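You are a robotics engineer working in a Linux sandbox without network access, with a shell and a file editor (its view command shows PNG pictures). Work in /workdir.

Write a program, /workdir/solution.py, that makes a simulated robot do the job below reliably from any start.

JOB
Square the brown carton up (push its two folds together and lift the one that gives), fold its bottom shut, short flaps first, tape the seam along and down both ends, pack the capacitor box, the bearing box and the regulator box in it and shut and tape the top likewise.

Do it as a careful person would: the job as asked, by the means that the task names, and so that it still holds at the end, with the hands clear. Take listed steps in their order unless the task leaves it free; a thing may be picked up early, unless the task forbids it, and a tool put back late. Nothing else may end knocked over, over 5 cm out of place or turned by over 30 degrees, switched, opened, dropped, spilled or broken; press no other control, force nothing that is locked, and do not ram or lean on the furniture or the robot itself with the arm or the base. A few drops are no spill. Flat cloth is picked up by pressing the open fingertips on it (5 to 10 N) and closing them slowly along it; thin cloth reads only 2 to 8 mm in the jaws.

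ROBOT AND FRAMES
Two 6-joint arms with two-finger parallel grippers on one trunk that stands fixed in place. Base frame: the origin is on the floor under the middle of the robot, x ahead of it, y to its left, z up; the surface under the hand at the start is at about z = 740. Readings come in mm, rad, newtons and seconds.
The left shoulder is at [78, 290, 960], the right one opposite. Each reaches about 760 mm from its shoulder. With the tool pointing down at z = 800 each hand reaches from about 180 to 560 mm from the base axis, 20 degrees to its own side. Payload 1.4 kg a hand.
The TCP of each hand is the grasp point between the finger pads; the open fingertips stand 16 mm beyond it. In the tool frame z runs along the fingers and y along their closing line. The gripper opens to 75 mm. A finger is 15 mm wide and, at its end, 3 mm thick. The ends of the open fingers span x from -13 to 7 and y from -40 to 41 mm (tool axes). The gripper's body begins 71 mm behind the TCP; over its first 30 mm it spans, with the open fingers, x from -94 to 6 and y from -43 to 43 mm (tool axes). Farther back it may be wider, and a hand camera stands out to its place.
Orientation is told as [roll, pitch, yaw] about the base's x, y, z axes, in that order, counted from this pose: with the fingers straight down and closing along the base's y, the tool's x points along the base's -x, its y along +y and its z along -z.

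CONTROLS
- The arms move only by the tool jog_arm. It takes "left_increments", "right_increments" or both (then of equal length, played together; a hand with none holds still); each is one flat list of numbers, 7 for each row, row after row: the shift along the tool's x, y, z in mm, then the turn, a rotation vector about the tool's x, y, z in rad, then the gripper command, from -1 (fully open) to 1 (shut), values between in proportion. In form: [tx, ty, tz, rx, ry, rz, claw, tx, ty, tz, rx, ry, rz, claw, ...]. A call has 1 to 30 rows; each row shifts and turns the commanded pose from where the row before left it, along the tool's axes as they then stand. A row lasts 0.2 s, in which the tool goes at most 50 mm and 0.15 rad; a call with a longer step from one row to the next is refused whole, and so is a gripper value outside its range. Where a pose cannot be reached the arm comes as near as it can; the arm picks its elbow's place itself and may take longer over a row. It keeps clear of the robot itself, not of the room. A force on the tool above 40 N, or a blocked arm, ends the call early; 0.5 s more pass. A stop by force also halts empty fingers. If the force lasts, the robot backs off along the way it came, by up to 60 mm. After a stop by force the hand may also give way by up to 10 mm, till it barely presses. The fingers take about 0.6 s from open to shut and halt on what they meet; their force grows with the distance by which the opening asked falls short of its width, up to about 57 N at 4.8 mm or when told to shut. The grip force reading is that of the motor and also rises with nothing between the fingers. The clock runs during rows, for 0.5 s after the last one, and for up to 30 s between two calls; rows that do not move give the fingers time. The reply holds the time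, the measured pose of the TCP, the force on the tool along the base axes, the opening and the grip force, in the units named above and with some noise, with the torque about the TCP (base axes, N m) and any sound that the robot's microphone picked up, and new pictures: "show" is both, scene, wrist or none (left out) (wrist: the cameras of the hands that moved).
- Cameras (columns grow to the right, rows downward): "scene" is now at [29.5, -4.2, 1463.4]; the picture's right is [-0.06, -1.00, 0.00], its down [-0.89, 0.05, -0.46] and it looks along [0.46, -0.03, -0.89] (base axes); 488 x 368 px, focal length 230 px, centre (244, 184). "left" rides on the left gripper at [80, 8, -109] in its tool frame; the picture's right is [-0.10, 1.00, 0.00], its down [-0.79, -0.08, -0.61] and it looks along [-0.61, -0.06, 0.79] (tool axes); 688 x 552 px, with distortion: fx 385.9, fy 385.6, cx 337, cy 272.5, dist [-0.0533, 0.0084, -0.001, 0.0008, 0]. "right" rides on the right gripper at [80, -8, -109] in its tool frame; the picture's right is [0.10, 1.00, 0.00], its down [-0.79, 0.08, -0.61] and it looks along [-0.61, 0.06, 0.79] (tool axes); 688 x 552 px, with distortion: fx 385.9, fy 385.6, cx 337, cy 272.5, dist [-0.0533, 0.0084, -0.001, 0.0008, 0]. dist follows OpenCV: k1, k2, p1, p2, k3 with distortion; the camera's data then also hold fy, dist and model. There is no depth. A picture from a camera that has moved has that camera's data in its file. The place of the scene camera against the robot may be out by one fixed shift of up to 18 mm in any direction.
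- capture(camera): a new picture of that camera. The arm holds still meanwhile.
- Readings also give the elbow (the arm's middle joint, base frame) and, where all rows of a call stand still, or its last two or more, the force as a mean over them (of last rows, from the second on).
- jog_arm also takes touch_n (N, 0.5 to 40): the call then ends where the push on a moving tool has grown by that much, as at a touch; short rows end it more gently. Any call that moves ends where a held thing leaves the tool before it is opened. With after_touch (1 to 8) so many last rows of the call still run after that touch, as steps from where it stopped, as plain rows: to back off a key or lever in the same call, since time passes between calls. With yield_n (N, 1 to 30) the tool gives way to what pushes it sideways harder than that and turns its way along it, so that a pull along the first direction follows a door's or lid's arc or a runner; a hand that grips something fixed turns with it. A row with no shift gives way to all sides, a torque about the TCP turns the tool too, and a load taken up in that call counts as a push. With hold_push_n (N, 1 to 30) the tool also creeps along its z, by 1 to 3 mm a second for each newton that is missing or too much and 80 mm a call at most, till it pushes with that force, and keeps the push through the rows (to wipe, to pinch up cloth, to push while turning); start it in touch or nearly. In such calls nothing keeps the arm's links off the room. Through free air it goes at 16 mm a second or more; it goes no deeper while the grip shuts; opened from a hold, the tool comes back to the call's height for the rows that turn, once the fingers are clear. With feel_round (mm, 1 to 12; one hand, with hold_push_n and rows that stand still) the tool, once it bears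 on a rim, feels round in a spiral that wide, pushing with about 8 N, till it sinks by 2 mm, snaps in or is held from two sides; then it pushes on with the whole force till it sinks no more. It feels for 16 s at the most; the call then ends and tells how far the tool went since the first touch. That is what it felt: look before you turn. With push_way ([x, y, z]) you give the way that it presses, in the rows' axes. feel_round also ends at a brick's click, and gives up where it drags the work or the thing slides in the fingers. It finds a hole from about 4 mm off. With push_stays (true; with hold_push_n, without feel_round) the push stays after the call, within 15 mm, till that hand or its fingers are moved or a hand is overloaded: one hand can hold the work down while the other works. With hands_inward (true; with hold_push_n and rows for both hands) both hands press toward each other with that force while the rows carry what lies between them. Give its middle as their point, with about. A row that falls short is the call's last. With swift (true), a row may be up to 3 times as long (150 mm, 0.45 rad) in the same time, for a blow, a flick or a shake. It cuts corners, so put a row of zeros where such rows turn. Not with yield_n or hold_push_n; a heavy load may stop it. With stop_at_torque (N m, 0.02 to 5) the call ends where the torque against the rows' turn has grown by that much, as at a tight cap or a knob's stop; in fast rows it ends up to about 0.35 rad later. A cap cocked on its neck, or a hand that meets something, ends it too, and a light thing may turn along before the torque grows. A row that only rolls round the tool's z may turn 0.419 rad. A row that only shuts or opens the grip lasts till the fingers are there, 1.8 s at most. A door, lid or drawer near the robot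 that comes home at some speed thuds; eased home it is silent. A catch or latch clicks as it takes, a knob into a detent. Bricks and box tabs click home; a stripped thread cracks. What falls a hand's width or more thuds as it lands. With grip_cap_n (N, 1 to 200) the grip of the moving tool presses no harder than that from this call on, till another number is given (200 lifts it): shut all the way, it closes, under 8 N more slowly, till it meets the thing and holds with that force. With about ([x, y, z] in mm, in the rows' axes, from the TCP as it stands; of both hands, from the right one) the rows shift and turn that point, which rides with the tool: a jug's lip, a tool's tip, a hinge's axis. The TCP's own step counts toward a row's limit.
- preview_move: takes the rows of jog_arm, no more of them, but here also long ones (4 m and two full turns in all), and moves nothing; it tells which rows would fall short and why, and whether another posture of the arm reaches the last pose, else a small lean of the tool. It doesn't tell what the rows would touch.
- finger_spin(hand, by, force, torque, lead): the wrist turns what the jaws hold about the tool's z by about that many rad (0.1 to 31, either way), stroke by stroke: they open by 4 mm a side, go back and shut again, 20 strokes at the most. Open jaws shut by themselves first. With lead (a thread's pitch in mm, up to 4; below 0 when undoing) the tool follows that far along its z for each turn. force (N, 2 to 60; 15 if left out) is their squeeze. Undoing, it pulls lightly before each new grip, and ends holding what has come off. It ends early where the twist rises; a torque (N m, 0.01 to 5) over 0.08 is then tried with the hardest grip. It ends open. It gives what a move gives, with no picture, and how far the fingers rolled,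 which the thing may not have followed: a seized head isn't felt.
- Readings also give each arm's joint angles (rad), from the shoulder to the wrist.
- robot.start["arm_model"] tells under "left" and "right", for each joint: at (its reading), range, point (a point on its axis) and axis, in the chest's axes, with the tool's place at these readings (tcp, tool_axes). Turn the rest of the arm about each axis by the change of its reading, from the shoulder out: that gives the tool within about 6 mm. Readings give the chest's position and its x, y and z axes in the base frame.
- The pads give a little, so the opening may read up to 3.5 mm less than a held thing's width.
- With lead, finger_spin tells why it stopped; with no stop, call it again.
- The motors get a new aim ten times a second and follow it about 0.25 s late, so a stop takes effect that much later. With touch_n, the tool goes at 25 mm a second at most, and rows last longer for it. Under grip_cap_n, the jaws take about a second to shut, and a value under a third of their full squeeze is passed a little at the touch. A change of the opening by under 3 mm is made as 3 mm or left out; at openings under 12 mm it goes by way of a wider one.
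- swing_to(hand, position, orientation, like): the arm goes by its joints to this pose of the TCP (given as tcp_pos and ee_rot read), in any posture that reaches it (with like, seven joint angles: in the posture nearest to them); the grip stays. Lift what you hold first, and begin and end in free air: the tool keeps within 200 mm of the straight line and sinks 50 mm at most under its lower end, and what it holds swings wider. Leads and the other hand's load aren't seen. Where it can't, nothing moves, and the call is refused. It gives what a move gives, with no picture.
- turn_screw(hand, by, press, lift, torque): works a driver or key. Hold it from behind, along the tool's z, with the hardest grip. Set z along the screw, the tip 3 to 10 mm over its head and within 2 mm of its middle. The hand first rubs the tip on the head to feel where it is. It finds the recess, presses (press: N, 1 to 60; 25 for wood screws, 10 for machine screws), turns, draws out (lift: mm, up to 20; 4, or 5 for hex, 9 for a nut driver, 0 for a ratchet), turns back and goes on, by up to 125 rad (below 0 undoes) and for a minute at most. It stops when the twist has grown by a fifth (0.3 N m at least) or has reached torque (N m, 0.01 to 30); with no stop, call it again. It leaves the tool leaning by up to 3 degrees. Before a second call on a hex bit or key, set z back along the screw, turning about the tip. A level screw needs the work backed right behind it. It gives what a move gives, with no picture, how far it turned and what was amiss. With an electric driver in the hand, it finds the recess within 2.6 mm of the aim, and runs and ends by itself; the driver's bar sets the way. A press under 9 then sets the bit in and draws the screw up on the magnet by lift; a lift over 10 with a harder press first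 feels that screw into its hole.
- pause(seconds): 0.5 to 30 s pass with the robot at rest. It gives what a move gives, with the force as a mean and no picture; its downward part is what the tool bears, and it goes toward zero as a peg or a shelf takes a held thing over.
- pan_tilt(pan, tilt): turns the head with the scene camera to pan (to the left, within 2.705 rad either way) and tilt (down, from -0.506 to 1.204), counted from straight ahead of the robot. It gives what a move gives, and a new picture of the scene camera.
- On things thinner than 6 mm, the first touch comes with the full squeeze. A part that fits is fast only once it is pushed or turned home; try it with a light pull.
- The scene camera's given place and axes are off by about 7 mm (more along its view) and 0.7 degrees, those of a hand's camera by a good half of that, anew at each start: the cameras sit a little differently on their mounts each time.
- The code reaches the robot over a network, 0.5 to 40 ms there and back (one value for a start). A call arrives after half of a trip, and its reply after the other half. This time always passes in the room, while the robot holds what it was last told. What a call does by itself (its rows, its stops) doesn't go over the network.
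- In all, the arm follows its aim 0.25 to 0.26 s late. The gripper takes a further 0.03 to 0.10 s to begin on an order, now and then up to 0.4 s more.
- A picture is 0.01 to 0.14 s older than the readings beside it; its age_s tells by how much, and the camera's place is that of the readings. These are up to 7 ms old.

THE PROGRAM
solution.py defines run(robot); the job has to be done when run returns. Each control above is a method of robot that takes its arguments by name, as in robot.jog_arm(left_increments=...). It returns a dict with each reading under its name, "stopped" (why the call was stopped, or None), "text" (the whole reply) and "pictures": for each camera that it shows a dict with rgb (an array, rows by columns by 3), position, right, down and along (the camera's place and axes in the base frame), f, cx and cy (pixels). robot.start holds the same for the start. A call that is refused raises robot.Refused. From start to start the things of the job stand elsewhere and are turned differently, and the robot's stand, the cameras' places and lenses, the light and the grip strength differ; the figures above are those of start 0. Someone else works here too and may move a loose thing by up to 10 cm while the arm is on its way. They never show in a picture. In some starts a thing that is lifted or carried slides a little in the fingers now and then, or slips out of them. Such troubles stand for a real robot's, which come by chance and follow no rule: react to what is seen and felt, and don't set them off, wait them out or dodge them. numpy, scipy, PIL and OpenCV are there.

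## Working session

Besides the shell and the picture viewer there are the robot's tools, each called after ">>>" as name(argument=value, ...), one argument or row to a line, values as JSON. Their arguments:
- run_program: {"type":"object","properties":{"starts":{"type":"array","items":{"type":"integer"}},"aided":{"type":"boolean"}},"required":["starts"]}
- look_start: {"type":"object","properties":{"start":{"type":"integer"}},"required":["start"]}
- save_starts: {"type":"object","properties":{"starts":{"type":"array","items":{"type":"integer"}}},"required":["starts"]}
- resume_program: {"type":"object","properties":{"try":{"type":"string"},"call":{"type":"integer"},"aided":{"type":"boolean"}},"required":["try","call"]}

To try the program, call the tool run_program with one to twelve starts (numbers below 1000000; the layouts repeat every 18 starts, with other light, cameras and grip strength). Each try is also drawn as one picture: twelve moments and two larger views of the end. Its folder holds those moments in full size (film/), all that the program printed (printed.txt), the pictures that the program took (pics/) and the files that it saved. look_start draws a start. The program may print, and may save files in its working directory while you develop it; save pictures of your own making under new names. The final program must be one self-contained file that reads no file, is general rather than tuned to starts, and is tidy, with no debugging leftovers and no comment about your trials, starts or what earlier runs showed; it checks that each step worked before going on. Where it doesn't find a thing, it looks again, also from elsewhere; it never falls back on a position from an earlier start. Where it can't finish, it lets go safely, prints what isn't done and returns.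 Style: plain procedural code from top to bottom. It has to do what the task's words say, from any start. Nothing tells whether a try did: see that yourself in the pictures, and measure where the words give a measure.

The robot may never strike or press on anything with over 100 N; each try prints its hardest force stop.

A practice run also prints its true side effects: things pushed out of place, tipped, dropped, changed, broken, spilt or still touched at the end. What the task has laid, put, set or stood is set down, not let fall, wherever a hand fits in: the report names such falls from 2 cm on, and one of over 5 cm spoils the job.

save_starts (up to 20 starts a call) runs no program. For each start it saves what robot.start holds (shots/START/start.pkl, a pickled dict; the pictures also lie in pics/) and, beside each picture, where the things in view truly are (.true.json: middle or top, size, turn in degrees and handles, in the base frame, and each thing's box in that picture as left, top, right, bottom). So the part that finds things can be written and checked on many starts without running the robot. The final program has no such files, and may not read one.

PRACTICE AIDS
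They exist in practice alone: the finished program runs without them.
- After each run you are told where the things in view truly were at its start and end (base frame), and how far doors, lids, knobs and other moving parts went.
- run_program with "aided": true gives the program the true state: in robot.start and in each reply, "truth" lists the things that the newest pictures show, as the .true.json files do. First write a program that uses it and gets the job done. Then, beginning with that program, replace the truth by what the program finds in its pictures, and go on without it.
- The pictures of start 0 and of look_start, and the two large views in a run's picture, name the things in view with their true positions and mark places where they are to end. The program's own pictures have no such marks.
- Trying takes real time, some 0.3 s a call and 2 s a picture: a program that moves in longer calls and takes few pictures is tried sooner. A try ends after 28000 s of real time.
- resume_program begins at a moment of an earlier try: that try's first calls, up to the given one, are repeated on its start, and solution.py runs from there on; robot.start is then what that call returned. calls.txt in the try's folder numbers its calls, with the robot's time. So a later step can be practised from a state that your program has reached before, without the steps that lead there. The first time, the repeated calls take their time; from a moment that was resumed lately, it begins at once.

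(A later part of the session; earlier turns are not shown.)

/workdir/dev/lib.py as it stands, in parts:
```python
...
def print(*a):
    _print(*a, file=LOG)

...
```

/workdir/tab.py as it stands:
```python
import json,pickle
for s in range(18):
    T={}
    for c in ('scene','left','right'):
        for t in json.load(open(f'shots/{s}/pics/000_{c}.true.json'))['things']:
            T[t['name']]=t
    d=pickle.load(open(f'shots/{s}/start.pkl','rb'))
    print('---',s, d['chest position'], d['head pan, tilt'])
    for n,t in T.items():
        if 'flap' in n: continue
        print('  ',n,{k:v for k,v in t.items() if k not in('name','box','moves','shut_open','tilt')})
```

```bash
cd /workdir/dev && cat kin.py lib.py steps.py mk dry.py
```

```text
import numpy as np
from scipy.spatial.transform import Rotation

DOWN = np.diag([-1.0, 1.0, -1.0])
SIDE = {"left": 1.0, "right": -1.0}
JOINT_LOW = np.array([-2.583, -1.535, 0.035, -1.535, 0.035, -2.059])
JOINT_HIGH = np.array([3.019, 2.059, 3.054, 1.535, 3.106, 2.059])


def rot(axis, angle):
    axis = np.asarray(axis, float)
    return Rotation.from_rotvec(axis / np.linalg.norm(axis) * angle).as_matrix()


def rx(a):
    c, s = np.cos(a), np.sin(a)
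    return np.array([[1, 0, 0], [0, c, -s], [0, s, c]])


def ry(a):
    c, s = np.cos(a), np.sin(a)
    return np.array([[c, 0, s], [0, 1, 0], [-s, 0, c]])


def rz(a):
    c, s = np.cos(a), np.sin(a)
    return np.array([[c, -s, 0], [s, c, 0], [0, 0, 1]])


FWD = np.array([[0, 0, 1.0], [0, 1, 0], [-1, 0, 0]])


def fk(hand, q, links=False):
    s = SIDE[hand]
    R = rz(-s * q[0])
    p1 = np.array([60, 300 * s, 960.0]) + R @ [20, 0, 0]
    R = R @ ry(q[1])
    p2 = p1 + R @ [0, 0, 264]
    R = R @ ry(q[2] - np.pi / 2)
    p3 = p2 + R @ [245, 0, 60]
    R = R @ ry(q[3])
    p4 = p3 + R @ [74, 0, 0]
    R = R @ rz(s * (q[4] - np.pi / 2)) @ rx(-s * q[5])
    p = p4 + R @ [166.3, 0, -44]
    if links:
        return p, R @ FWD, np.array([p1, p2, p3, p4])
    return p, R @ FWD


def ik(hand, p, R):
    s = SIDE[hand]
    w = np.asarray(p, float) - R @ [44, 0, 166.3] - [60, 300 * s, 960]
    az = np.arctan2(w[1], w[0])
    M = rz(-az) @ R @ FWD.T
    yaw = np.arcsin(np.clip(M[1, 0], -1, 1))
    pitch = np.arctan2(-M[2, 0], M[0, 0])
    roll = np.arctan2(-M[1, 2], M[1, 1])
    r = np.hypot(w[0], w[1]) - 20 - 74 * np.cos(pitch)
    h = w[2] + 74 * np.sin(pitch)
    d = np.hypot(r, h)
    a, b = 264.0, np.hypot(245, 60)
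    c = (d * d - a * a - b * b) / (2 * a * b)
    bend = np.arccos(np.clip(c, -1, 1))
    q2 = np.arctan2(r, h) - np.arctan2(b * np.sin(bend), a + b * np.cos(bend))
    q3 = bend + np.arctan2(60, 245)
    q = np.array([-s * az, q2, q3, pitch - q2 - q3 + np.pi / 2, np.pi / 2 + s * yaw, -s * roll])
    margin = min((q - JOINT_LOW).min(), (JOINT_HIGH - q).min(), (a + b - d) / 100)
    return q, margin


def jacobian(hand, q):
    p, R = fk(hand, q)
    J = np.zeros((6, 6))
    for i in range(6):
        p2, R2 = fk(hand, q + 1e-5 * np.eye(6)[i])
        W = R2 @ R.T
        J[:, i] = np.r_[(p2 - p) / 1000, W[2, 1], W[0, 2], W[1, 0]] / 1e-5
    return J

import pickle, time, os, cv2
np.set_printoptions(precision=2, suppress=True, linewidth=200)
D = np.radians
TABLE = 740.0
X, Y, Z = np.eye(3)
S = {"aim": {}, "claw": {"left": -1.0, "right": -1.0}, "n": 0, "truth": {}}
ROBOT = []


def V(*a):
    return np.array(a, float)


def unit(v):
    return np.asarray(v, float) / np.linalg.norm(v)


def rotvec(R):
    return Rotation.from_matrix(R).as_rotvec()


def turn(v):
    return Rotation.from_rotvec(v).as_matrix()


def axes(z, x):
    z = unit(z)
    x = unit(np.asarray(x, float) - z * (z @ x))
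    return np.column_stack([x, np.cross(z, x), z])


def pose(h):
    e = S["r"][h + "_ee_rot"]
    return np.array(S["r"][h + "_tcp_pos"], float), rz(e[2]) @ ry(e[1]) @ rx(e[0]) @ DOWN


def force(h):
    return np.array(S["r"][h + "_ft_force"])


def joints(h):
    return np.delete(S["r"][h + "_joint angles"], 2)


def call(name, ends=None, **kw):
    r = getattr(ROBOT[0], name)(**kw)
    S["n"] += 1
    if "out of reach" in r["text"]:
        r["stopped"] = "reach"
    S["r"] = {**S["r"], **{k: v for k, v in r.items() if k != "pictures"}}
    if "truth" in r:
        S["truth"] = {t["name"].replace("brown carton ", ""): t for t in r["truth"]}
        if any(k.endswith("wall") for k in S["truth"]):
            S["theta"] = D(wall())
    if r.get("pictures"):
        for c, p in r["pictures"].items():
            cv2.imwrite(f"c{S['n']:04d}_{c}.png", p["rgb"][:, :, ::-1])
    S["lastname"] = name
    for h in ends or ():
        S["aim"][h] = pose(h) if r["stopped"] else ends[h]
    with open("states.pkl", "ab") as f:
        pickle.dump((S["n"], name, S, {c: {k: v for k, v in p.items() if k != 'rgb'} for c, p in (r.get("pictures") or {}).items()}), f)
    return r


def begin(robot, run=None, n=None):
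    ROBOT[:] = [robot]
    if run:
        with open(f"/workdir/runs/{run}/states.pkl", "rb") as f:
            while True:
                k, _, s, _ = pickle.load(f)
                if k == n:
                    S.update(s)
                    return
    S["r"] = {k: v for k, v in robot.start.items() if k not in ("pictures", "arm_model")}
    S["truth"] = {t["name"].replace("brown carton ", ""): t for t in robot.start.get("truth", [])}
    for h in SIDE:
        S["aim"][h] = pose(h)


def move(left=None, right=None, step=40.0, spin=0.13, claw=None, **kw):
    paths = {h: (w if isinstance(w, list) else [w]) for h, w in (("left", left), ("right", right)) if w is not None}
    for h in paths:
        if claw is not None:
            S["claw"][h] = claw
    rows = {h: [] for h in paths}
    ends = {h: [] for h in paths}
    at = {h: S["aim"][h] for h in paths}
    for i in range(max(len(w) for w in paths.values())):
        to = {h: w[min(i, len(w) - 1)] for h, w in paths.items()}
        n = max(1, *(int(np.ceil(max(np.linalg.norm(to[h][0] - at[h][0]) / step, np.linalg.norm(rotvec(at[h][1].T @ to[h][1])) / spin))) for h in paths))
        for h in paths:
            p, R = at[h]
            dp, dr = (to[h][0] - p) / n, rotvec(R.T @ to[h][1]) / n
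            for _ in range(n):
                rows[h].append([*(R.T @ dp), *dr, S["claw"][h]])
                p, R = p + dp, R @ turn(dr)
                ends[h].append((p, R))
            at[h] = (p, R)
    for h in paths:
        m = min(ends[h], key=lambda e: ik(h, *e)[1])
        if ik(h, *m)[1] < 0.01:
            raise RuntimeError(f"reach {h} {m[0]} {ik(h, *m)}")
    total = len(next(iter(rows.values())))
    for i in range(0, total, 30):
        r = call("jog_arm", **{h + "_increments": [float(x) for row in rows[h][i:i + 30] for x in row] for h in paths}, ends={h: ends[h][i:i + 30][-1] for h in paths}, **kw)
        std = ('tcp_pos', 'ee_rot', '_ft_', 'finger_', 'joint angles', 'elbow', 'chest', 'head', 'time', 'joints allow', 'pictures', 'stops so far')
        extra = [l for l in r["text"].split("\n") if not any(s in l.split(':')[0] for s in std)]
        if extra:
            print("  ##", S["n"], extra)
        if r["stopped"]:
            return r["stopped"]


def grip(h, claw, **kw):
    move(**{h: S["aim"][h]}, claw=claw, **kw)
    return S["r"][h + "_finger_gap"]


def tell(*hands, tag=""):
    for h in hands:
        p, R = pose(h)
        print(S["n"], tag, h[0], p, "lag", p - S["aim"][h][0], np.degrees(rotvec(R @ S["aim"][h][1].T)).round(1), "F", force(h), "gap", S["r"][h + "_finger_gap"])


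def snap(*cams):
    out = [call("capture", camera=c)["pictures"][c] for c in cams or ("scene",)]
    return out[0]


def angles(tag=""):
    T = S["truth"]
    c = T.get("inside")
    print(S["n"], tag, "t", S["r"]["time"], " ".join("".join(w[0] for w in k.split()) + f"={t['now']:.0f}" for k, t in T.items() if "now" in t), c and (c["top"], c["yaw"]))


PARK = {h: (V(230, 520 * s, 980), rz(s * D(50)) @ DOWN) for h, s in SIDE.items()}


def joint_path(h, a, b, n=None):
    qa, (qb, m) = ik(h, *a)[0], ik(h, *b)
    if m < 0.01:
        raise RuntimeError(f"reach {h} {b[0]} {qb} {m}")
    return [fk(h, qa + (qb - qa) * t) for t in np.linspace(0, 1, n + 1)[1:]]


def travel(left=None, right=None, step=40.0, spin=0.13, **kw):
    goal = {h: g for h, g in (("left", left), ("right", right)) if g is not None}
    n = 1
    for h, g in goal.items():
        w = [S["aim"][h]] + joint_path(h, S["aim"][h], g, 12)
        n = max(n, *(int(12.3 * max(np.linalg.norm(b[0] - a[0]) / step, np.linalg.norm(rotvec(a[1].T @ b[1])) / spin)) + 1 for a, b in zip(w, w[1:])))
    return move(**{h: joint_path(h, S["aim"][h], g, n) for h, g in goal.items()}, step=step, spin=spin, **kw)


TIP = V(0, 0, 16)


def P(p, R, z=None):
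    p = np.array(p, float)
    if z is not None:
        p[2] = z
    return p - R @ TIP, R


LOG = open("log.txt", "a", buffering=1) if "/runs/" in os.getcwd() else None
_print = print
def print(*a):
    _print(*a, file=LOG)

STIFF = V(80, 80, 80, 10, 10, 10)


def loaded(h, pR, F, at=TIP, M=(0, 0, 0)):
    p, R = pR
    q = ik(h, p, R)[0]
    return fk(h, q + jacobian(h, q).T @ np.r_[F, np.cross(R @ at, F) / 1000 + M] / STIFF)


def tip(h):
    p, R = pose(h)
    return p + R @ TIP


def quiet():
    call("pan_tilt", pan=2.5, tilt=-0.4)


def wall():
    T = S["truth"]
    for k in ("left wall", "right wall"):
        if k in T:
            return T[k]["now"]
    return 180 - T.get("back wall", {"now": 180})["now"]


def guarded(f):
    def run(robot):
        try:
            f(robot)
        except Exception:
            import traceback
            print(traceback.format_exc()[-900:])
    return run


def project(pic, pts):
    c = (np.asarray(pts, float) - pic["position"]) @ np.column_stack([pic["right"], pic["down"], pic["along"]])
    x, y = c[..., 0] / c[..., 2], c[..., 1] / c[..., 2]
    k1, k2, p1, p2, k3 = pic.get("dist", np.zeros(5))
    r = x * x + y * y
    g = 1 + r * (k1 + r * (k2 + r * k3))
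    x, y = x * g + 2 * p1 * x * y + p2 * (r + 2 * x * x), y * g + p1 * (r + 2 * y * y) + 2 * p2 * x * y
    return np.stack([pic["cx"] + pic["f"] * x, pic["cy"] + pic.get("fy", pic["f"]) * y], -1)


def walls(theta):
    """carton frame x: left->right, y: bottom->top, z: front->back. name: middle on the inner face, along, outward, half length, half height"""
    d = V(np.cos(theta), 0, np.sin(theta))
    n = V(np.sin(theta), 0, -np.cos(theta))
    return {"front": (-75 * d, X, -Z, 110, 50.3), "back": (75 * d, X, Z, 110, 50.3), "left": (-110 * X, d, -n, 75, 46.8), "right": (110 * X, d, n, 75, 46.8)}


def true_carton(T=None):
    T = T or S["truth"]
    th = None
    for k in ("left wall", "right wall", "back wall"):
        if k in T:
            th = D(T[k]["now"] if k != "back wall" else 180 - T[k]["now"])
    if th is None:
        th = S.get("theta", np.pi / 2)
    S["theta"] = th
    A, B = [], []
    for k, (m, a, n, hl, hh) in walls(th).items():
        t = T.get("brown carton" if k == "front" else k + " wall")
        if t:
            A.append(m + 1.75 * n); B.append(t["centre"])
            if "axis" in t:
                A.append(m + 1.75 * n - 100 * Y); B.append(V(*t["centre"]) + 100 * V(*t["axis"]))
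        for e, s in (("top", 1), ("bottom", -1)):
            t = T.get(f"{k} {e} flap")
            if t:
                p = m + 1.75 * n + s * hh * Y
                A.append(p); B.append(t["pivot"])
                A.append(p + 100 * np.cross(s * Y, -n)); B.append(V(*t["pivot"]) + 100 * V(*t["axis"]))
                A.append(p + 38.4 * (s * Y * np.cos(D(t["now"])) - n * np.sin(D(t["now"])))); B.append(t["centre"])
    if len(A) < 3:
        return None
    A, B = np.array(A), np.array(B, float)
    R = Rotation.align_vectors(B - B.mean(0), A - A.mean(0))[0].as_matrix()
    return B.mean(0) - R @ A.mean(0), R, th


def angles(tag=""):
    T = S["truth"]
    c = true_carton()
    print(S["n"], tag, f"w={wall():.0f}", " ".join(sorted("".join(w[0] for w in k.split()[1::-1]) + f"={t['now']:.0f}" for k, t in T.items() if "flap" in k and abs(t['now']) > 1.5)), *((c[0].round(), 'u', c[1][:, 0], 'v', c[1][:, 1]) if c else ()))


def see(tag="", *cams):
    snap(*cams)
    angles(tag)
    return true_carton()


def lean(u, t):
    return axes(-Z * np.cos(D(t)) + u * np.sin(D(t)), np.cross(u, Z))


def square(goal=V(430, -60, 740)):
    travel((V(330, 200, 900), DOWN), (V(380, -250, 900), DOWN), claw=1)
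    T = S['truth']
    u = rz(D(T['inside']['yaw'])) @ X; c = V(*T['inside']['top']) + 45 * np.cross(Z, u)
    L = c - 110 * u; Rf = c + 260 * u
    travel(P(L - 15 * u, lean(u, 20), 810), P(Rf + 15 * u, lean(u, 0), 810))
    move(P(L - 15 * u, lean(u, 20), 734), P(Rf + 15 * u, lean(u, 0), 736), step=20)
    move(P(L + 3 * u, lean(u, 20), 734), P(Rf - 12 * u, lean(u, 0), 738), step=10)
    ws = []
    for t in np.linspace(0, 1, 6):
        ut = unit(u * (1 - t) - Y * t); ct = c * (1 - t) + goal * t
        ws.append((loaded('left', P(ct - 110 * ut, lean(ut, 20), 738), 6 * ut), loaded('right', P(ct + 260 * ut, lean(ut, 0), 740), -6 * ut)))
    move([w[0] for w in ws], [w[1] for w in ws], step=15)
    u = -Y
    a, b = tip('left'), tip('right')
    angles('slid'); print(a, b)
    for F, th, tl in ((10, 2, 25), (20, 2, 25), (30, 2, 25), (30, 5, 25), (25, 10, 25), (15, 15, 25), (10, 25, 25), (6, 35, 30), (4, 45, 40), (3, 60, 50), (2, 75, 62), (3, 90, 62), (3, 105, 62), (3, 120, 62), (3, 132, 62), (0, 110, 62), (0, 90, 62), (0, 70, 55), (0, 50, 40)):
        q = b + 150 * u * (np.cos(D(th)) - 1) + 150 * Z * (np.sin(D(th)) - np.sin(D(2)))
        st = move(loaded('left', P(a, lean(u, tl)), F * u - 4 * Z), loaded('right', P(q, lean(u, -min(th * .25, 15))), F * unit(a - q)), step=10, spin=.06)
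        if th in (10, 90, 120, 132): print(F, th, tip('left'), tip('right'), force('left'), force('right'), wall())
    move(P(a - 40 * u + 60 * Z, lean(u, 30)), P(q + 40 * u + 100 * Z, lean(u, 0)))
    return see('squared')


def stand(goal=V(380, -60, 740)):
    c, C, th = true_carton()
    u, v, w = C.T
    m = walls(th)['back'][0] + V(0, -100, 1.75)
    g = c + C @ m
    R = axes(v * np.cos(D(15)) - Z * np.sin(D(15)), u)
    travel(PARK['left'], (g - 70 * v + 60 * Z, R), claw=-1)
    move(right=[(g - 60 * v + 15 * Z, R), (g, R)], step=20); tell('right')
    grip('right', 1); see('pinched'); snap('right')
    G = goal + 127 * Z + rot(-u, D(90)) @ C @ m
    for t in (.33, .66, 1):
        move(right=(g + (G - g) * t + 25 * Z * np.sin(t * 2.2) + 30 * Z * np.sin(t * np.pi), rot(-u, D(78) * t) @ R), step=20, spin=.08); angles()
    move(right=(G, S['aim']['right'][1]), step=8); see(); tell('right')
    grip('right', -1); move(right=(G + V(-30, 0, 80), rot(-u, D(60)) @ R)); return see('stood')
#!/bin/bash
cd /workdir/dev; (cat kin.py lib.py "$@"; echo "run=guarded(run)") > ../solution.py; python3 -m py_compile ../solution.py
python3 dry.py
"""reach check of solution.py against an ideal arm; the truth stays as it was"""
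import os,pickle,sys,numpy as np,json
os.makedirs('/tmp/dry',exist_ok=True); os.chdir('/tmp/dry')
g={}; exec(compile(open('/workdir/solution.py').read(),'/workdir/solution.py','exec'),g)
S=g['S']
def call(name,ends=None,**kw):
    S['n']+=1
    for h in ends or ():
        S['aim'][h]=ends[h]; S['r'][h+'_tcp_pos']=ends[h][0]
        S['r'][h+'_ee_rot']=g['Rotation'].from_matrix(ends[h][1]@g['DOWN']).as_euler('xyz')
        S['r'][h+'_joint angles']=np.insert(g['ik'](h,*ends[h])[0],2,0)
    return {'stopped':None,'text':'time: 0','pictures':start['pictures']}
g['call']=call
g['print']=lambda *a: print(*a) if len(sys.argv)>1 or 'Error' in str(a[0]) else None
start=pickle.load(open('/workdir/shots/17/start.pkl','rb')); start['truth']=json.load(open('/workdir/shots/17/pics/000_scene.true.json'))['things']
class R: pass
R.start=start
g['run'](R); print('dry end',S['n'])
```

```bash
cd /workdir/dev && cat e4.py e7.py sheet.py util.py; cat ../shots/17/pics/000_scene.true.json | python3 -c "
import json,sys
d=json.load(sys.stdin)
for k,v in d.items():
    if k!='things': print(k,v)
for t in d['things']: print(t)
" | cut -c1-330
```

```text
def run(robot):
    begin(robot)
    travel(PARK['left'], PARK['right'])
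    tl,tr,zr=25,0,740
    snap(); T=S['truth']
    u=rz(D(T['inside']['yaw']))@X; v=np.cross(Z,u); c=V(*T['inside']['top'])+45*v
    L=c-110*u; H=c+110*u; Rf=c+260*u
    RL=axes(-Z*np.cos(D(tl))+u*np.sin(D(tl)),-v)
    RR=axes(-Z*np.cos(D(tr))-u*np.sin(D(tr)),-v)
    travel(P(L-12*u,RL,800),P(Rf+22*u,RR,800),claw=1)
    move(P(L-12*u,RL,734),P(Rf+22*u,RR,zr-2),step=20)
    move(P(L+3*u,RL,734),P(Rf-10*u,RR,zr-2),step=10)
    a,b=tip('left'),tip('right')
    for F,th in ((5,2),(12,2),(20,2),(30,2),(30,5),(25,10),(15,15),(10,25),(6,35),(4,45),(3,60),(2,75),(2,90),(2,100),(0,90),(0,80),(0,70),(0,60),(0,50),(0,40)):
        q=b+150*u*(np.cos(D(th))-1)+150*Z*(np.sin(D(th))-np.sin(D(2)))
        d=unit(a-q); tr=-th*.25
        RR=axes(-Z*np.cos(D(tr))-u*np.sin(D(tr)),-v)
        st=move(loaded('left',P(a,RL),F*u-4*Z),loaded('right',P(q,RR),F*d),step=8,spin=.04)
        if th>2: snap(); print(S['n'],F,th,tip('left'),tip('right'),force('left'),force('right'),wall(),S['truth']['inside']['top'])
        if st: break
def run(robot):
    begin(robot)
    call('pan_tilt',pan=-0.15,tilt=1.0)
    square(); stand()
import sys,glob,os,cv2,numpy as np
# usage: sheet.py RUN pattern [cols] [scale] ; scene pictures are cropped
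run=sorted(glob.glob(f'/workdir/runs/{sys.argv[1]}*'))[-1]
pats=sys.argv[2].split(',')
fs=[]
for p in pats:
    if p.isdigit(): fs+=sorted(glob.glob(f'{run}/c{int(p):04d}_*.*g'))
    elif '-' in p and p.replace('-','').isdigit():
        a,b=map(int,p.split('-')); fs+=[f for f in sorted(glob.glob(f'{run}/c[0-9]*_*.*g')) if a<=int(os.path.basename(f)[1:5])<=b]
    else: fs+=sorted(glob.glob(f'{run}/{p}'))
cols=int(sys.argv[3]) if len(sys.argv)>3 else 3
w=int(sys.argv[4]) if len(sys.argv)>4 else 460
h=w*4//5
rows=-(-len(fs)//cols)
W=np.zeros((rows*h,cols*w,3),np.uint8)
for i,f in enumerate(fs):
    im=cv2.imread(f)
    if im.shape[1]==488:
        if not os.environ.get('FULL'): im=im[40:280,120:420]
    elif im.shape[1]==688: im=im[::-1,::-1]
    im=cv2.resize(im,(w,h),interpolation=cv2.INTER_CUBIC if im.shape[1]<w else cv2.INTER_AREA)
    cv2.putText(im,os.path.basename(f)[:-4],(4,14),0,.5,(0,255,255),1)
    W[i//cols*h:i//cols*h+h,i%cols*w:i%cols*w+w]=im
cv2.imwrite('/workdir/pics/s.png',W)
import glob,pickle
exec(open('/workdir/dev/kin.py').read()+open('/workdir/dev/lib.py').read())
def rundir(n): return sorted(glob.glob(f'/workdir/runs/{int(n):03d}_*'))[-1]
def states(n):
    out=[]
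    with open(rundir(n)+'/states.pkl','rb') as f:
        while True:
            try: out.append(pickle.load(f))
            except EOFError: return out
time_s 0.0
{'name': 'brown carton', 'centre': [290.0, -25.0, 742.0], 'size': [220.0, 101.0, 4.0], 'yaw': -90.0, 'tilt': 0, 'foot_top_z': [740.0, 743.0]}
{'name': 'capacitor box', 'centre': [392.0, 158.0, 758.0], 'size': [75.0, 36.0, 36.0], 'yaw': -68.0, 'tilt': 0, 'foot_top_z': [740.0, 776.0], 'box': [198, 174, 219, 191]}
{'name': 'brown carton inside', 'top': [245.0, -25.0, 818.0], 'size': [208.0, 138.0], 'yaw': -90.0}
{'name': 'bearing box', 'centre': [414.0, 297.0, 754.0], 'size': [50.0, 40.0, 28.0], 'yaw': 44.0, 'tilt': 0, 'foot_top_z': [740.0, 768.0], 'box': [167, 172, 184, 187]}
{'name': 'regulator box', 'centre': [501.0, 176.0, 762.0], 'size': [70.0, 50.0, 45.0], 'yaw': 169.0, 'tilt': 0, 'foot_top_z': [740.0, 785.0], 'box': [197, 149, 214, 170]}
{'name': 'brown carton left wall', 'centre': [290.0, 10.0, 748.0], 'moves': 'turns', 'axis': [-1.0, 0.0, 0.0], 'pivot': [290.0, -65.0, 749.0], 'now': 2.0, 'shut_open': [90.0, 0.0], 'box': [225, 195, 265, 219]}
{'name': 'brown carton front bottom flap', 'centre': [201.0, -25.0, 742.0], 'handles': [[171.0, 11.0, 742.0]], 'moves': 'turns', 'axis': [0.0, 1.0, 0.0], 'pivot': [239.0, -25.0, 742.0], 'now': 0.0, 'shut_open': [90.0, 0.0]}
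{'name': 'brown carton left bottom flap', 'centre': [205.0, 10.0, 748.0], 'handles': [[175.0, -14.0, 749.0]], 'moves': 'turns', 'axis': [0.0, -1.0, 0.03], 'pivot': [243.0, 10.0, 748.0], 'now': 0.0, 'shut_open': [90.0, 0.0], 'box': [226, 217, 265, 233]}
{'name': 'brown carton back wall', 'centre': [290.0, -175.0, 751.0], 'moves': 'turns', 'axis': [-1.0, 0.0, 0.0], 'pivot': [290.0, -285.0, 749.0], 'now': 178.0, 'shut_open': [90.0, 0.0], 'box': [263, 193, 324, 219]}
{'name': 'brown carton back bottom flap', 'centre': [201.0, -175.0, 751.0], 'handles': [[171.0, -211.0, 751.0]], 'moves': 'turns', 'axis': [0.0, -1.0, 0.0], 'pivot': [239.0, -175.0, 751.0], 'now': 0.0, 'shut_open': [90.0, 0.0], 'box': [266, 218, 325, 232]}
{'name': 'brown carton left top flap', 'centre': [375.0, 10.0, 748.0], 'handles': [[405.0, 10.0, 748.0]], 'moves': 'turns', 'axis': [0.0, 1.0, -0.03], 'pivot': [337.0, 10.0, 748.0], 'now': 0.0, 'shut_open': [90.0, 0.0], 'box': [227, 178, 263, 196]}
{'name': 'brown carton front top flap', 'centre': [379.0, -25.0, 742.0], 'handles': [[409.0, -25.0, 742.0]], 'moves': 'turns', 'axis': [0.0, -1.0, 0.0], 'pivot': [341.0, -25.0, 742.0], 'now': 0.0, 'shut_open': [90.0, 0.0], 'box': [228, 178, 264, 193]}
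{'name': 'brown carton back top flap', 'centre': [379.0, -175.0, 751.0], 'handles': [[409.0, -175.0, 751.0]], 'moves': 'turns', 'axis': [0.0, 1.0, 0.0], 'pivot': [341.0, -175.0, 751.0], 'now': 0.0, 'shut_open': [90.0, 0.0], 'box': [263, 176, 318, 194]}
{'name': 'carton leaflet', 'centre': [669.0, -100.0, 873.0], 'size': [420.0, 193.0, 265.0], 'yaw': -90.0, 'tilt': 0, 'foot_top_z': [740.0, 1005.0], 'box': [216, 71, 329, 149]}
{'name': 'red tape gun', 'centre': [304.0, -466.0, 769.0], 'size': [307.0, 125.0, 58.0], 'yaw': 10.0, 'tilt': 0, 'foot_top_z': [740.0, 798.0], 'handles': [[215.0, -499.0, 769.0]], 'box': [345, 166, 385, 221]}
```

View /workdir/start0/pics/000_scene.png

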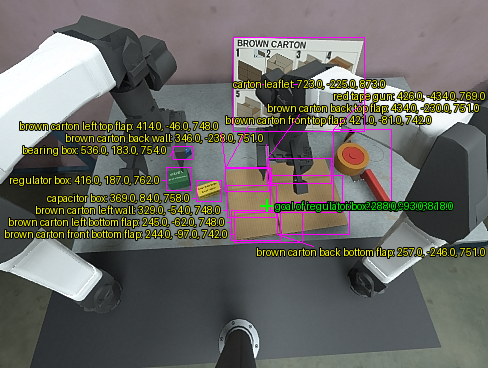

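```bash
cd /workdir/dev && sed -i "s#start=pickle.load(open('/workdir/shots/17/start.pkl','rb')); start\['truth'\]=json.load(open('/workdir/shots/17/pics/000_scene.true.json'))\['things'\]#K=os.environ.get('START','17'); start=pickle.load(open(f'/workdir/shots/{K}/start.pkl','rb')); start['truth']=json.load(open(f'/workdir/shots/{K}/pics/000_scene.true.json'))['things']#" dry.py && cd .. && python3 tab.py; cd dev; START=17 ./mk steps.py e7.py
```

```text
--- 0 [-0.1, 0.1, 959.9] [-0.056, 1.093]
   brown carton {'centre': [332.0, -89.0, 742.0], 'size': [220.0, 101.0, 4.0], 'yaw': -85.0, 'foot_top_z': [740.0, 743.0]}
   capacitor box {'centre': [369.0, 84.0, 758.0], 'size': [75.0, 36.0, 36.0], 'yaw': -72.0, 'foot_top_z': [740.0, 776.0]}
   brown carton inside {'top': [288.0, -93.0, 818.0], 'size': [208.0, 138.0], 'yaw': -85.0}
   bearing box {'centre': [536.0, 183.0, 754.0], 'size': [50.0, 40.0, 28.0], 'yaw': 44.0, 'foot_top_z': [740.0, 768.0]}
   regulator box {'centre': [416.0, 187.0, 762.0], 'size': [70.0, 50.0, 45.0], 'yaw': 102.0, 'foot_top_z': [740.0, 785.0]}
   brown carton left wall {'centre': [329.0, -54.0, 748.0], 'axis': [-1.0, -0.09, 0.0], 'pivot': [336.0, -129.0, 749.0], 'now': 2.0}
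   brown carton back wall {'centre': [346.0, -238.0, 751.0], 'axis': [-1.0, -0.09, 0.0], 'pivot': [356.0, -348.0, 749.0], 'now': 178.0}
   red tape gun {'centre': [426.0, -434.0, 769.0], 'size': [307.0, 125.0, 58.0], 'yaw': 14.0, 'foot_top_z': [740.0, 798.0], 'handles': [[339.0, -473.0, 769.0]]}
   carton leaflet {'centre': [723.0, -225.0, 873.0], 'size': [420.0, 193.0, 265.0], 'yaw': -96.0, 'foot_top_z': [740.0, 1005.0]}
--- 1 [0.0, -0.3, 960.1] [0.094, 1.058]
   brown carton {'centre': [445.0, -152.0, 742.0], 'size': [220.0, 101.0, 4.0], 'yaw': -88.0, 'foot_top_z': [740.0, 743.0]}
   capacitor box {'centre': [353.0, 257.0, 758.0], 'size': [75.0, 36.0, 36.0], 'yaw': 151.0, 'foot_top_z': [740.0, 776.0]}
   brown carton inside {'top': [401.0, -153.0, 818.0], 'size': [208.0, 138.0], 'yaw': -88.0}
   bearing box {'centre': [486.0, 185.0, 754.0], 'size': [50.0, 40.0, 28.0], 'yaw': -122.0, 'foot_top_z': [740.0, 768.0]}
   regulator box {'centre': [378.0, 42.0, 762.0], 'size': [70.0, 50.0, 45.0], 'yaw': 155.0, 'foot_top_z': [740.0, 785.0]}
   brown carton left wall {'centre': [444.0, -116.0, 748.0], 'axis': [-1.0, -0.03, 0.0], 'pivot': [447.0, -191.0, 749.0], 'now': 2.0}
   brown carton back wall {'centre': [450.0, -301.0, 751.0], 'axis': [-1.0, -0.03, 0.0], 'pivot': [454.0, -411.0, 749.0], 'now': 178.0}
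   red tape gun {'centre': [467.0, -522.0, 769.0], 'size': [307.0, 125.0, 58.0], 'yaw': 9.0, 'foot_top_z': [740.0, 798.0], 'handles': [[377.0, -553.0, 769.0]]}
--- 2 [-0.0, 0.1, 959.9] [-0.443, 1.112]
   brown carton {'centre': [472.0, -201.0, 742.0], 'size': [220.0, 101.0, 4.0], 'yaw': -88.0, 'foot_top_z': [740.0, 743.0]}
   capacitor box {'centre': [511.0, -22.0, 758.0], 'size': [75.0, 36.0, 36.0], 'yaw': 82.0, 'foot_top_z': [740.0, 776.0]}
   brown carton inside {'top': [428.0, -202.0, 818.0], 'size': [208.0, 138.0], 'yaw': -88.0}
   bearing box {'centre': [266.0, 55.0, 754.0], 'size': [50.0, 40.0, 28.0], 'yaw': 83.0, 'foot_top_z': [740.0, 768.0]}
   regulator box {'centre': [365.0, -45.0, 762.0], 'size': [70.0, 50.0, 45.0], 'yaw': -175.0, 'foot_top_z': [740.0, 785.0]}
   brown carton left wall {'centre': [471.0, -166.0, 748.0], 'axis': [-1.0, -0.03, 0.0], 'pivot': [473.0, -241.0, 749.0], 'now': 2.0}
   brown carton back wall {'centre': [476.0, -351.0, 751.0], 'axis': [-1.0, -0.03, 0.0], 'pivot': [479.0, -461.0, 749.0], 'now': 178.0}
--- 3 [0.0, -0.0, 960.1] [0.021, 1.079]
   capacitor box {'centre': [516.0, -5.0, 758.0], 'size': [75.0, 36.0, 36.0], 'yaw': 11.0, 'foot_top_z': [740.0, 776.0]}
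   brown carton inside {'top': [482.0, -195.0, 818.0], 'size': [208.0, 138.0], 'yaw': -103.0}
   bearing box {'centre': [303.0, -87.0, 754.0], 'size': [50.0, 40.0, 28.0], 'yaw': 14.0, 'foot_top_z': [740.0, 768.0]}
   regulator box {'centre': [454.0, 195.0, 762.0], 'size': [70.0, 50.0, 45.0], 'yaw': -26.0, 'foot_top_z': [740.0, 785.0]}
   brown carton back wall {'centre': [491.0, -351.0, 751.0], 'axis': [-0.97, 0.23, 0.0], 'pivot': [466.0, -459.0, 749.0], 'now': 178.0}
   brown carton left wall {'centre': [533.0, -171.0, 748.0], 'axis': [-0.97, 0.23, 0.0], 'pivot': [516.0, -244.0, 749.0], 'now': 2.0}
--- 4 [0.1, -0.2, 960.1] [-0.038, 1.129]
   brown carton {'centre': [440.0, -175.0, 742.0], 'size': [220.0, 101.0, 4.0], 'yaw': -90.0, 'foot_top_z': [740.0, 743.0]}
   capacitor box {'centre': [302.0, -25.0, 758.0], 'size': [75.0, 36.0, 36.0], 'yaw': -4.0, 'foot_top_z': [740.0, 776.0]}
   brown carton inside {'top': [395.0, -175.0, 818.0], 'size': [208.0, 138.0], 'yaw': -90.0}
   bearing box {'centre': [430.0, 42.0, 754.0], 'size': [50.0, 40.0, 28.0], 'yaw': 141.0, 'foot_top_z': [740.0, 768.0]}
   regulator box {'centre': [361.0, 126.0, 762.0], 'size': [70.0, 50.0, 45.0], 'yaw': -96.0, 'foot_top_z': [740.0, 785.0]}
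   brown carton left wall {'centre': [440.0, -140.0, 748.0], 'axis': [-1.0, 0.0, 0.0], 'pivot': [440.0, -215.0, 749.0], 'now': 2.0}
   brown carton back wall {'centre': [440.0, -325.0, 751.0], 'axis': [-1.0, 0.0, 0.0], 'pivot': [440.0, -435.0, 749.0], 'now': 178.0}
--- 5 [-0.0, -0.0, 959.9] [0.209, 1.061]
   brown carton {'centre': [459.0, -12.0, 742.0], 'size': [220.0, 101.0, 4.0], 'yaw': -102.0, 'foot_top_z': [740.0, 743.0]}
   capacitor box {'centre': [323.0, 314.0, 758.0], 'size': [75.0, 36.0, 36.0], 'yaw': -18.0, 'foot_top_z': [740.0, 776.0]}
   brown carton inside {'top': [415.0, -3.0, 818.0], 'size': [208.0, 138.0], 'yaw': -102.0}
   bearing box {'centre': [310.0, 151.0, 754.0], 'size': [50.0, 40.0, 28.0], 'yaw': 96.0, 'foot_top_z': [740.0, 768.0]}
   regulator box {'centre': [514.0, 247.0, 762.0], 'size': [70.0, 50.0, 45.0], 'yaw': 131.0, 'foot_top_z': [740.0, 785.0]}
   brown carton back wall {'centre': [429.0, -159.0, 751.0], 'axis': [-0.98, 0.2, 0.0], 'pivot': [407.0, -267.0, 749.0], 'now': 178.0}
   brown carton left wall {'centre': [466.0, 22.0, 748.0], 'axis': [-0.98, 0.2, 0.0], 'pivot': [451.0, -51.0, 749.0], 'now': 2.0}
--- 6 [-0.1, 0.0, 960.1] [0.113, 1.019]
   brown carton {'centre': [375.0, -150.0, 742.0], 'size': [220.0, 101.0, 4.0], 'yaw': -81.0, 'foot_top_z': [740.0, 743.0]}
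   capacitor box {'centre': [348.0, 160.0, 758.0], 'size': [75.0, 36.0, 36.0], 'yaw': -73.0, 'foot_top_z': [740.0, 776.0]}
   brown carton inside {'top': [331.0, -157.0, 818.0], 'size': [208.0, 138.0], 'yaw': -81.0}
   bearing box {'centre': [414.0, 45.0, 754.0], 'size': [50.0, 40.0, 28.0], 'yaw': 22.0, 'foot_top_z': [740.0, 768.0]}
   regulator box {'centre': [502.0, 148.0, 762.0], 'size': [70.0, 50.0, 45.0], 'yaw': 177.0, 'foot_top_z': [740.0, 785.0]}
   brown carton left wall {'centre': [369.0, -115.0, 748.0], 'axis': [-0.99, -0.16, 0.0], 'pivot': [381.0, -189.0, 749.0], 'now': 2.0}
   brown carton back wall {'centre': [399.0, -298.0, 751.0], 'axis': [-0.99, -0.16, 0.0], 'pivot': [417.0, -406.0, 749.0], 'now': 178.0}
--- 7 [0.0, -0.1, 960.1] [-0.332, 1.08]
   brown carton {'centre': [340.0, -215.0, 742.0], 'size': [220.0, 101.0, 4.0], 'yaw': -99.0, 'foot_top_z': [740.0, 743.0]}
   capacitor box {'centre': [398.0, 137.0, 758.0], 'size': [75.0, 36.0, 36.0], 'yaw': -139.0, 'foot_top_z': [740.0, 776.0]}
   brown carton inside {'top': [296.0, -208.0, 818.0], 'size': [208.0, 138.0], 'yaw': -99.0}
   bearing box {'centre': [274.0, 27.0, 754.0], 'size': [50.0, 40.0, 28.0], 'yaw': -76.0, 'foot_top_z': [740.0, 768.0]}
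   regulator box {'centre': [506.0, 126.0, 762.0], 'size': [70.0, 50.0, 45.0], 'yaw': 81.0, 'foot_top_z': [740.0, 785.0]}
   brown carton left wall {'centre': [346.0, -180.0, 748.0], 'axis': [-0.99, 0.16, 0.0], 'pivot': [334.0, -254.0, 749.0], 'now': 2.0}
   brown carton back wall {'centre': [316.0, -363.0, 751.0], 'axis': [-0.99, 0.16, 0.0], 'pivot': [298.0, -471.0, 749.0], 'now': 178.0}
   carton leaflet {'centre': [719.0, -250.0, 873.0], 'size': [420.0, 193.0, 265.0], 'yaw': -90.0, 'foot_top_z': [740.0, 1005.0]}
   red tape gun {'centre': [354.0, -616.0, 769.0], 'size': [307.0, 125.0, 58.0], 'yaw': 10.0, 'foot_top_z': [740.0, 798.0], 'handles': [[265.0, -649.0, 769.0]]}
--- 8 [-0.1, 0.0, 959.9] [-0.264, 0.873]
   brown carton {'centre': [539.0, -193.0, 742.0], 'size': [220.0, 101.0, 4.0], 'yaw': -103.0, 'foot_top_z': [740.0, 743.0]}
   capacitor box {'centre': [351.0, -29.0, 758.0], 'size': [75.0, 36.0, 36.0], 'yaw': 142.0, 'foot_top_z': [740.0, 776.0]}
   brown carton inside {'top': [496.0, -183.0, 818.0], 'size': [208.0, 138.0], 'yaw': -103.0}
   bearing box {'centre': [372.0, 69.0, 754.0], 'size': [50.0, 40.0, 28.0], 'yaw': 58.0, 'foot_top_z': [740.0, 768.0]}
   regulator box {'centre': [543.0, 102.0, 762.0], 'size': [70.0, 50.0, 45.0], 'yaw': -100.0, 'foot_top_z': [740.0, 785.0]}
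   brown carton back wall {'centre': [505.0, -339.0, 751.0], 'axis': [-0.97, 0.23, 0.0], 'pivot': [479.0, -446.0, 749.0], 'now': 178.0}
   brown carton left wall {'centre': [547.0, -159.0, 748.0], 'axis': [-0.97, 0.23, 0.0], 'pivot': [530.0, -232.0, 749.0], 'now': 2.0}
--- 9 [0.1, 0.0, 959.9] [-0.281, 1.093]
   brown carton {'centre': [476.0, -199.0, 742.0], 'size': [220.0, 101.0, 4.0], 'yaw': -76.0, 'foot_top_z': [740.0, 743.0]}
   capacitor box {'centre': [268.0, -6.0, 758.0], 'size': [75.0, 36.0, 36.0], 'yaw': -163.0, 'foot_top_z': [740.0, 776.0]}
   brown carton inside {'top': [433.0, -210.0, 818.0], 'size': [208.0, 138.0], 'yaw': -76.0}
   bearing box {'centre': [277.0, -84.0, 754.0], 'size': [50.0, 40.0, 28.0], 'yaw': -130.0, 'foot_top_z': [740.0, 768.0]}
   regulator box {'centre': [531.0, 12.0, 762.0], 'size': [70.0, 50.0, 45.0], 'yaw': -88.0, 'foot_top_z': [740.0, 785.0]}
   brown carton left wall {'centre': [467.0, -165.0, 748.0], 'axis': [-0.97, -0.25, 0.0], 'pivot': [486.0, -237.0, 749.0], 'now': 2.0}
   brown carton back wall {'centre': [514.0, -344.0, 751.0], 'axis': [-0.97, -0.25, 0.0], 'pivot': [541.0, -450.0, 749.0], 'now': 178.0}
   red tape gun {'centre': [365.0, -667.0, 769.0], 'size': [307.0, 125.0, 58.0], 'yaw': 16.0, 'foot_top_z': [740.0, 798.0], 'handles': [[280.0, -709.0, 769.0]]}
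--- 10 [0.0, -0.0, 959.9] [-0.063, 1.134]
   brown carton {'centre': [290.0, -125.0, 742.0], 'size': [220.0, 101.0, 4.0], 'yaw': -90.0, 'foot_top_z': [740.0, 743.0]}
   capacitor box {'centre': [424.0, 26.0, 758.0], 'size': [75.0, 36.0, 36.0], 'yaw': -12.0, 'foot_top_z': [740.0, 776.0]}
   brown carton inside {'top': [245.0, -125.0, 818.0], 'size': [208.0, 138.0], 'yaw': -90.0}
   bearing box {'centre': [283.0, 155.0, 754.0], 'size': [50.0, 40.0, 28.0], 'yaw': -90.0, 'foot_top_z': [740.0, 768.0]}
   regulator box {'centre': [427.0, 170.0, 762.0], 'size': [70.0, 50.0, 45.0], 'yaw': -36.0, 'foot_top_z': [740.0, 785.0]}
   brown carton back wall {'centre': [290.0, -275.0, 751.0], 'axis': [-1.0, 0.0, 0.0], 'pivot': [290.0, -385.0, 749.0], 'now': 178.0}
   brown carton left wall {'centre': [290.0, -90.0, 748.0], 'axis': [-1.0, 0.0, 0.0], 'pivot': [290.0, -165.0, 749.0], 'now': 2.0}
   carton leaflet {'centre': [669.0, -200.0, 873.0], 'size': [420.0, 193.0, 265.0], 'yaw': -90.0, 'foot_top_z': [740.0, 1005.0]}
   red tape gun {'centre': [304.0, -566.0, 769.0], 'size': [307.0, 125.0, 58.0], 'yaw': 10.0, 'foot_top_z': [740.0, 798.0], 'handles': [[215.0, -599.0, 769.0]]}
--- 11 [0.1, -0.1, 960.1] [-0.065, 1.201]
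   brown carton {'centre': [340.0, -143.0, 742.0], 'size': [220.0, 101.0, 4.0], 'yaw': -88.0, 'foot_top_z': [740.0, 743.0]}
   capacitor box {'centre': [232.0, 101.0, 758.0], 'size': [75.0, 36.0, 36.0], 'yaw': -39.0, 'foot_top_z': [740.0, 776.0]}
   brown carton inside {'top': [296.0, -145.0, 818.0], 'size': [208.0, 138.0], 'yaw': -88.0}
   bearing box {'centre': [504.0, 117.0, 754.0], 'size': [50.0, 40.0, 28.0], 'yaw': 130.0, 'foot_top_z': [740.0, 768.0]}
   regulator box {'centre': [437.0, 233.0, 762.0], 'size': [70.0, 50.0, 45.0], 'yaw': -48.0, 'foot_top_z': [740.0, 785.0]}
   brown carton left wall {'centre': [339.0, -108.0, 748.0], 'axis': [-1.0, -0.04, 0.0], 'pivot': [342.0, -183.0, 749.0], 'now': 2.0}
   brown carton back wall {'centre': [346.0, -293.0, 751.0], 'axis': [-1.0, -0.04, 0.0], 'pivot': [351.0, -403.0, 749.0], 'now': 178.0}
   red tape gun {'centre': [367.0, -548.0, 769.0], 'size': [307.0, 125.0, 58.0], 'yaw': 3.0, 'foot_top_z': [740.0, 798.0], 'handles': [[274.0, -570.0, 769.0]]}
--- 12 [0.0, 0.1, 959.8] [-0.105, 0.918]
   brown carton {'centre': [437.0, -228.0, 742.0], 'size': [220.0, 101.0, 4.0], 'yaw': -83.0, 'foot_top_z': [740.0, 743.0]}
   capacitor box {'centre': [405.0, -35.0, 758.0], 'size': [75.0, 36.0, 36.0], 'yaw': -55.0, 'foot_top_z': [740.0, 776.0]}
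   brown carton inside {'top': [393.0, -233.0, 818.0], 'size': [208.0, 138.0], 'yaw': -83.0}
   bearing box {'centre': [550.0, -30.0, 754.0], 'size': [50.0, 40.0, 28.0], 'yaw': -40.0, 'foot_top_z': [740.0, 768.0]}
   regulator box {'centre': [605.0, 68.0, 762.0], 'size': [70.0, 50.0, 45.0], 'yaw': -153.0, 'foot_top_z': [740.0, 785.0]}
   brown carton left wall {'centre': [433.0, -193.0, 748.0], 'axis': [-0.99, -0.12, 0.0], 'pivot': [442.0, -268.0, 749.0], 'now': 2.0}
   brown carton back wall {'centre': [455.0, -377.0, 751.0], 'axis': [-0.99, -0.12, 0.0], 'pivot': [468.0, -486.0, 749.0], 'now': 178.0}
--- 13 [0.1, -0.0, 959.9] [-0.113, 1.122]
   brown carton {'centre': [468.0, -87.0, 742.0], 'size': [220.0, 101.0, 4.0], 'yaw': -102.0, 'foot_top_z': [740.0, 743.0]}
   capacitor box {'centre': [257.0, 167.0, 758.0], 'size': [75.0, 36.0, 36.0], 'yaw': -68.0, 'foot_top_z': [740.0, 776.0]}
   brown carton inside {'top': [425.0, -78.0, 818.0], 'size': [208.0, 138.0], 'yaw': -102.0}
   bearing box {'centre': [605.0, 115.0, 754.0], 'size': [50.0, 40.0, 28.0], 'yaw': -73.0, 'foot_top_z': [740.0, 768.0]}
   regulator box {'centre': [409.0, 190.0, 762.0], 'size': [70.0, 50.0, 45.0], 'yaw': 120.0, 'foot_top_z': [740.0, 785.0]}
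   brown carton back wall {'centre': [437.0, -234.0, 751.0], 'axis': [-0.98, 0.21, 0.0], 'pivot': [414.0, -341.0, 749.0], 'now': 178.0}
   brown carton left wall {'centre': [475.0, -53.0, 748.0], 'axis': [-0.98, 0.21, 0.0], 'pivot': [460.0, -126.0, 749.0], 'now': 2.0}
--- 14 [0.1, 0.1, 959.8] [-0.105, 1.068]
   brown carton {'centre': [417.0, -188.0, 742.0], 'size': [220.0, 101.0, 4.0], 'yaw': -61.0, 'foot_top_z': [740.0, 743.0]}
   capacitor box {'centre': [414.0, 105.0, 758.0], 'size': [75.0, 36.0, 36.0], 'yaw': -90.0, 'foot_top_z': [740.0, 776.0]}
   brown carton inside {'top': [378.0, -210.0, 818.0], 'size': [208.0, 138.0], 'yaw': -61.0}
   bearing box {'centre': [513.0, 166.0, 754.0], 'size': [50.0, 40.0, 28.0], 'yaw': 126.0, 'foot_top_z': [740.0, 768.0]}
   regulator box {'centre': [618.0, -21.0, 762.0], 'size': [70.0, 50.0, 45.0], 'yaw': -139.0, 'foot_top_z': [740.0, 785.0]}
   brown carton left wall {'centre': [400.0, -158.0, 748.0], 'axis': [-0.88, -0.48, 0.0], 'pivot': [436.0, -223.0, 749.0], 'now': 2.0}
   brown carton back wall {'centre': [489.0, -319.0, 751.0], 'axis': [-0.88, -0.48, 0.0], 'pivot': [543.0, -416.0, 749.0], 'now': 178.0}
   red tape gun {'centre': [466.0, -621.0, 769.0], 'size': [307.0, 125.0, 58.0], 'yaw': 2.0, 'foot_top_z': [740.0, 798.0], 'handles': [[373.0, -641.0, 769.0]]}
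--- 15 [-0.1, 0.1, 960.0] [0.126, 1.04]
   brown carton {'centre': [350.0, 5.0, 742.0], 'size': [220.0, 101.0, 4.0], 'yaw': -85.0, 'foot_top_z': [740.0, 743.0]}
   capacitor box {'centre': [532.0, 264.0, 758.0], 'size': [75.0, 36.0, 36.0], 'yaw': 0.0, 'foot_top_z': [740.0, 776.0]}
   brown carton inside {'top': [306.0, 2.0, 818.0], 'size': [208.0, 138.0], 'yaw': -85.0}
   bearing box {'centre': [614.0, 100.0, 754.0], 'size': [50.0, 40.0, 28.0], 'yaw': 90.0, 'foot_top_z': [740.0, 768.0]}
   regulator box {'centre': [438.0, 223.0, 762.0], 'size': [70.0, 50.0, 45.0], 'yaw': 109.0, 'foot_top_z': [740.0, 785.0]}
   brown carton back wall {'centre': [362.0, -144.0, 751.0], 'axis': [-1.0, -0.08, 0.0], 'pivot': [371.0, -254.0, 749.0], 'now': 178.0}
   brown carton left wall {'centre': [348.0, 40.0, 748.0], 'axis': [-1.0, -0.08, 0.0], 'pivot': [354.0, -35.0, 749.0], 'now': 2.0}
--- 16 [0.1, -0.0, 959.9] [-0.241, 0.963]
   brown carton {'centre': [375.0, -67.0, 742.0], 'size': [220.0, 101.0, 4.0], 'yaw': -87.0, 'foot_top_z': [740.0, 743.0]}
   capacitor box {'centre': [365.0, 196.0, 758.0], 'size': [75.0, 36.0, 36.0], 'yaw': -130.0, 'foot_top_z': [740.0, 776.0]}
   brown carton inside {'top': [330.0, -69.0, 818.0], 'size': [208.0, 138.0], 'yaw': -87.0}
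   bearing box {'centre': [471.0, 190.0, 754.0], 'size': [50.0, 40.0, 28.0], 'yaw': 100.0, 'foot_top_z': [740.0, 768.0]}
   regulator box {'centre': [423.0, 92.0, 762.0], 'size': [70.0, 50.0, 45.0], 'yaw': 172.0, 'foot_top_z': [740.0, 785.0]}
   brown carton left wall {'centre': [373.0, -32.0, 748.0], 'axis': [-1.0, -0.05, 0.0], 'pivot': [377.0, -107.0, 749.0], 'now': 2.0}
   brown carton back wall {'centre': [382.0, -217.0, 751.0], 'axis': [-1.0, -0.05, 0.0], 'pivot': [387.0, -327.0, 749.0], 'now': 178.0}
   red tape gun {'centre': [374.0, -470.0, 769.0], 'size': [307.0, 125.0, 58.0], 'yaw': 10.0, 'foot_top_z': [740.0, 798.0], 'handles': [[285.0, -503.0, 769.0]]}
--- 17 [0.0, 0.1, 960.0] [-0.007, 1.114]
   brown carton {'centre': [290.0, -25.0, 742.0], 'size': [220.0, 101.0, 4.0], 'yaw': -90.0, 'foot_top_z': [740.0, 743.0]}
   capacitor box {'centre': [392.0, 158.0, 758.0], 'size': [75.0, 36.0, 36.0], 'yaw': -68.0, 'foot_top_z': [740.0, 776.0]}
   brown carton inside {'top': [245.0, -25.0, 818.0], 'size': [208.0, 138.0], 'yaw': -90.0}
   bearing box {'centre': [414.0, 297.0, 754.0], 'size': [50.0, 40.0, 28.0], 'yaw': 44.0, 'foot_top_z': [740.0, 768.0]}
   regulator box {'centre': [501.0, 176.0, 762.0], 'size': [70.0, 50.0, 45.0], 'yaw': 169.0, 'foot_top_z': [740.0, 785.0]}
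   brown carton left wall {'centre': [290.0, 10.0, 748.0], 'axis': [-1.0, 0.0, 0.0], 'pivot': [290.0, -65.0, 749.0], 'now': 2.0}
   brown carton back wall {'centre': [290.0, -175.0, 751.0], 'axis': [-1.0, 0.0, 0.0], 'pivot': [290.0, -285.0, 749.0], 'now': 178.0}
   carton leaflet {'centre': [669.0, -100.0, 873.0], 'size': [420.0, 193.0, 265.0], 'yaw': -90.0, 'foot_top_z': [740.0, 1005.0]}
   red tape gun {'centre': [304.0, -466.0, 769.0], 'size': [307.0, 125.0, 58.0], 'yaw': 10.0, 'foot_top_z': [740.0, 798.0], 'handles': [[215.0, -499.0, 769.0]]}
dry end 40
```

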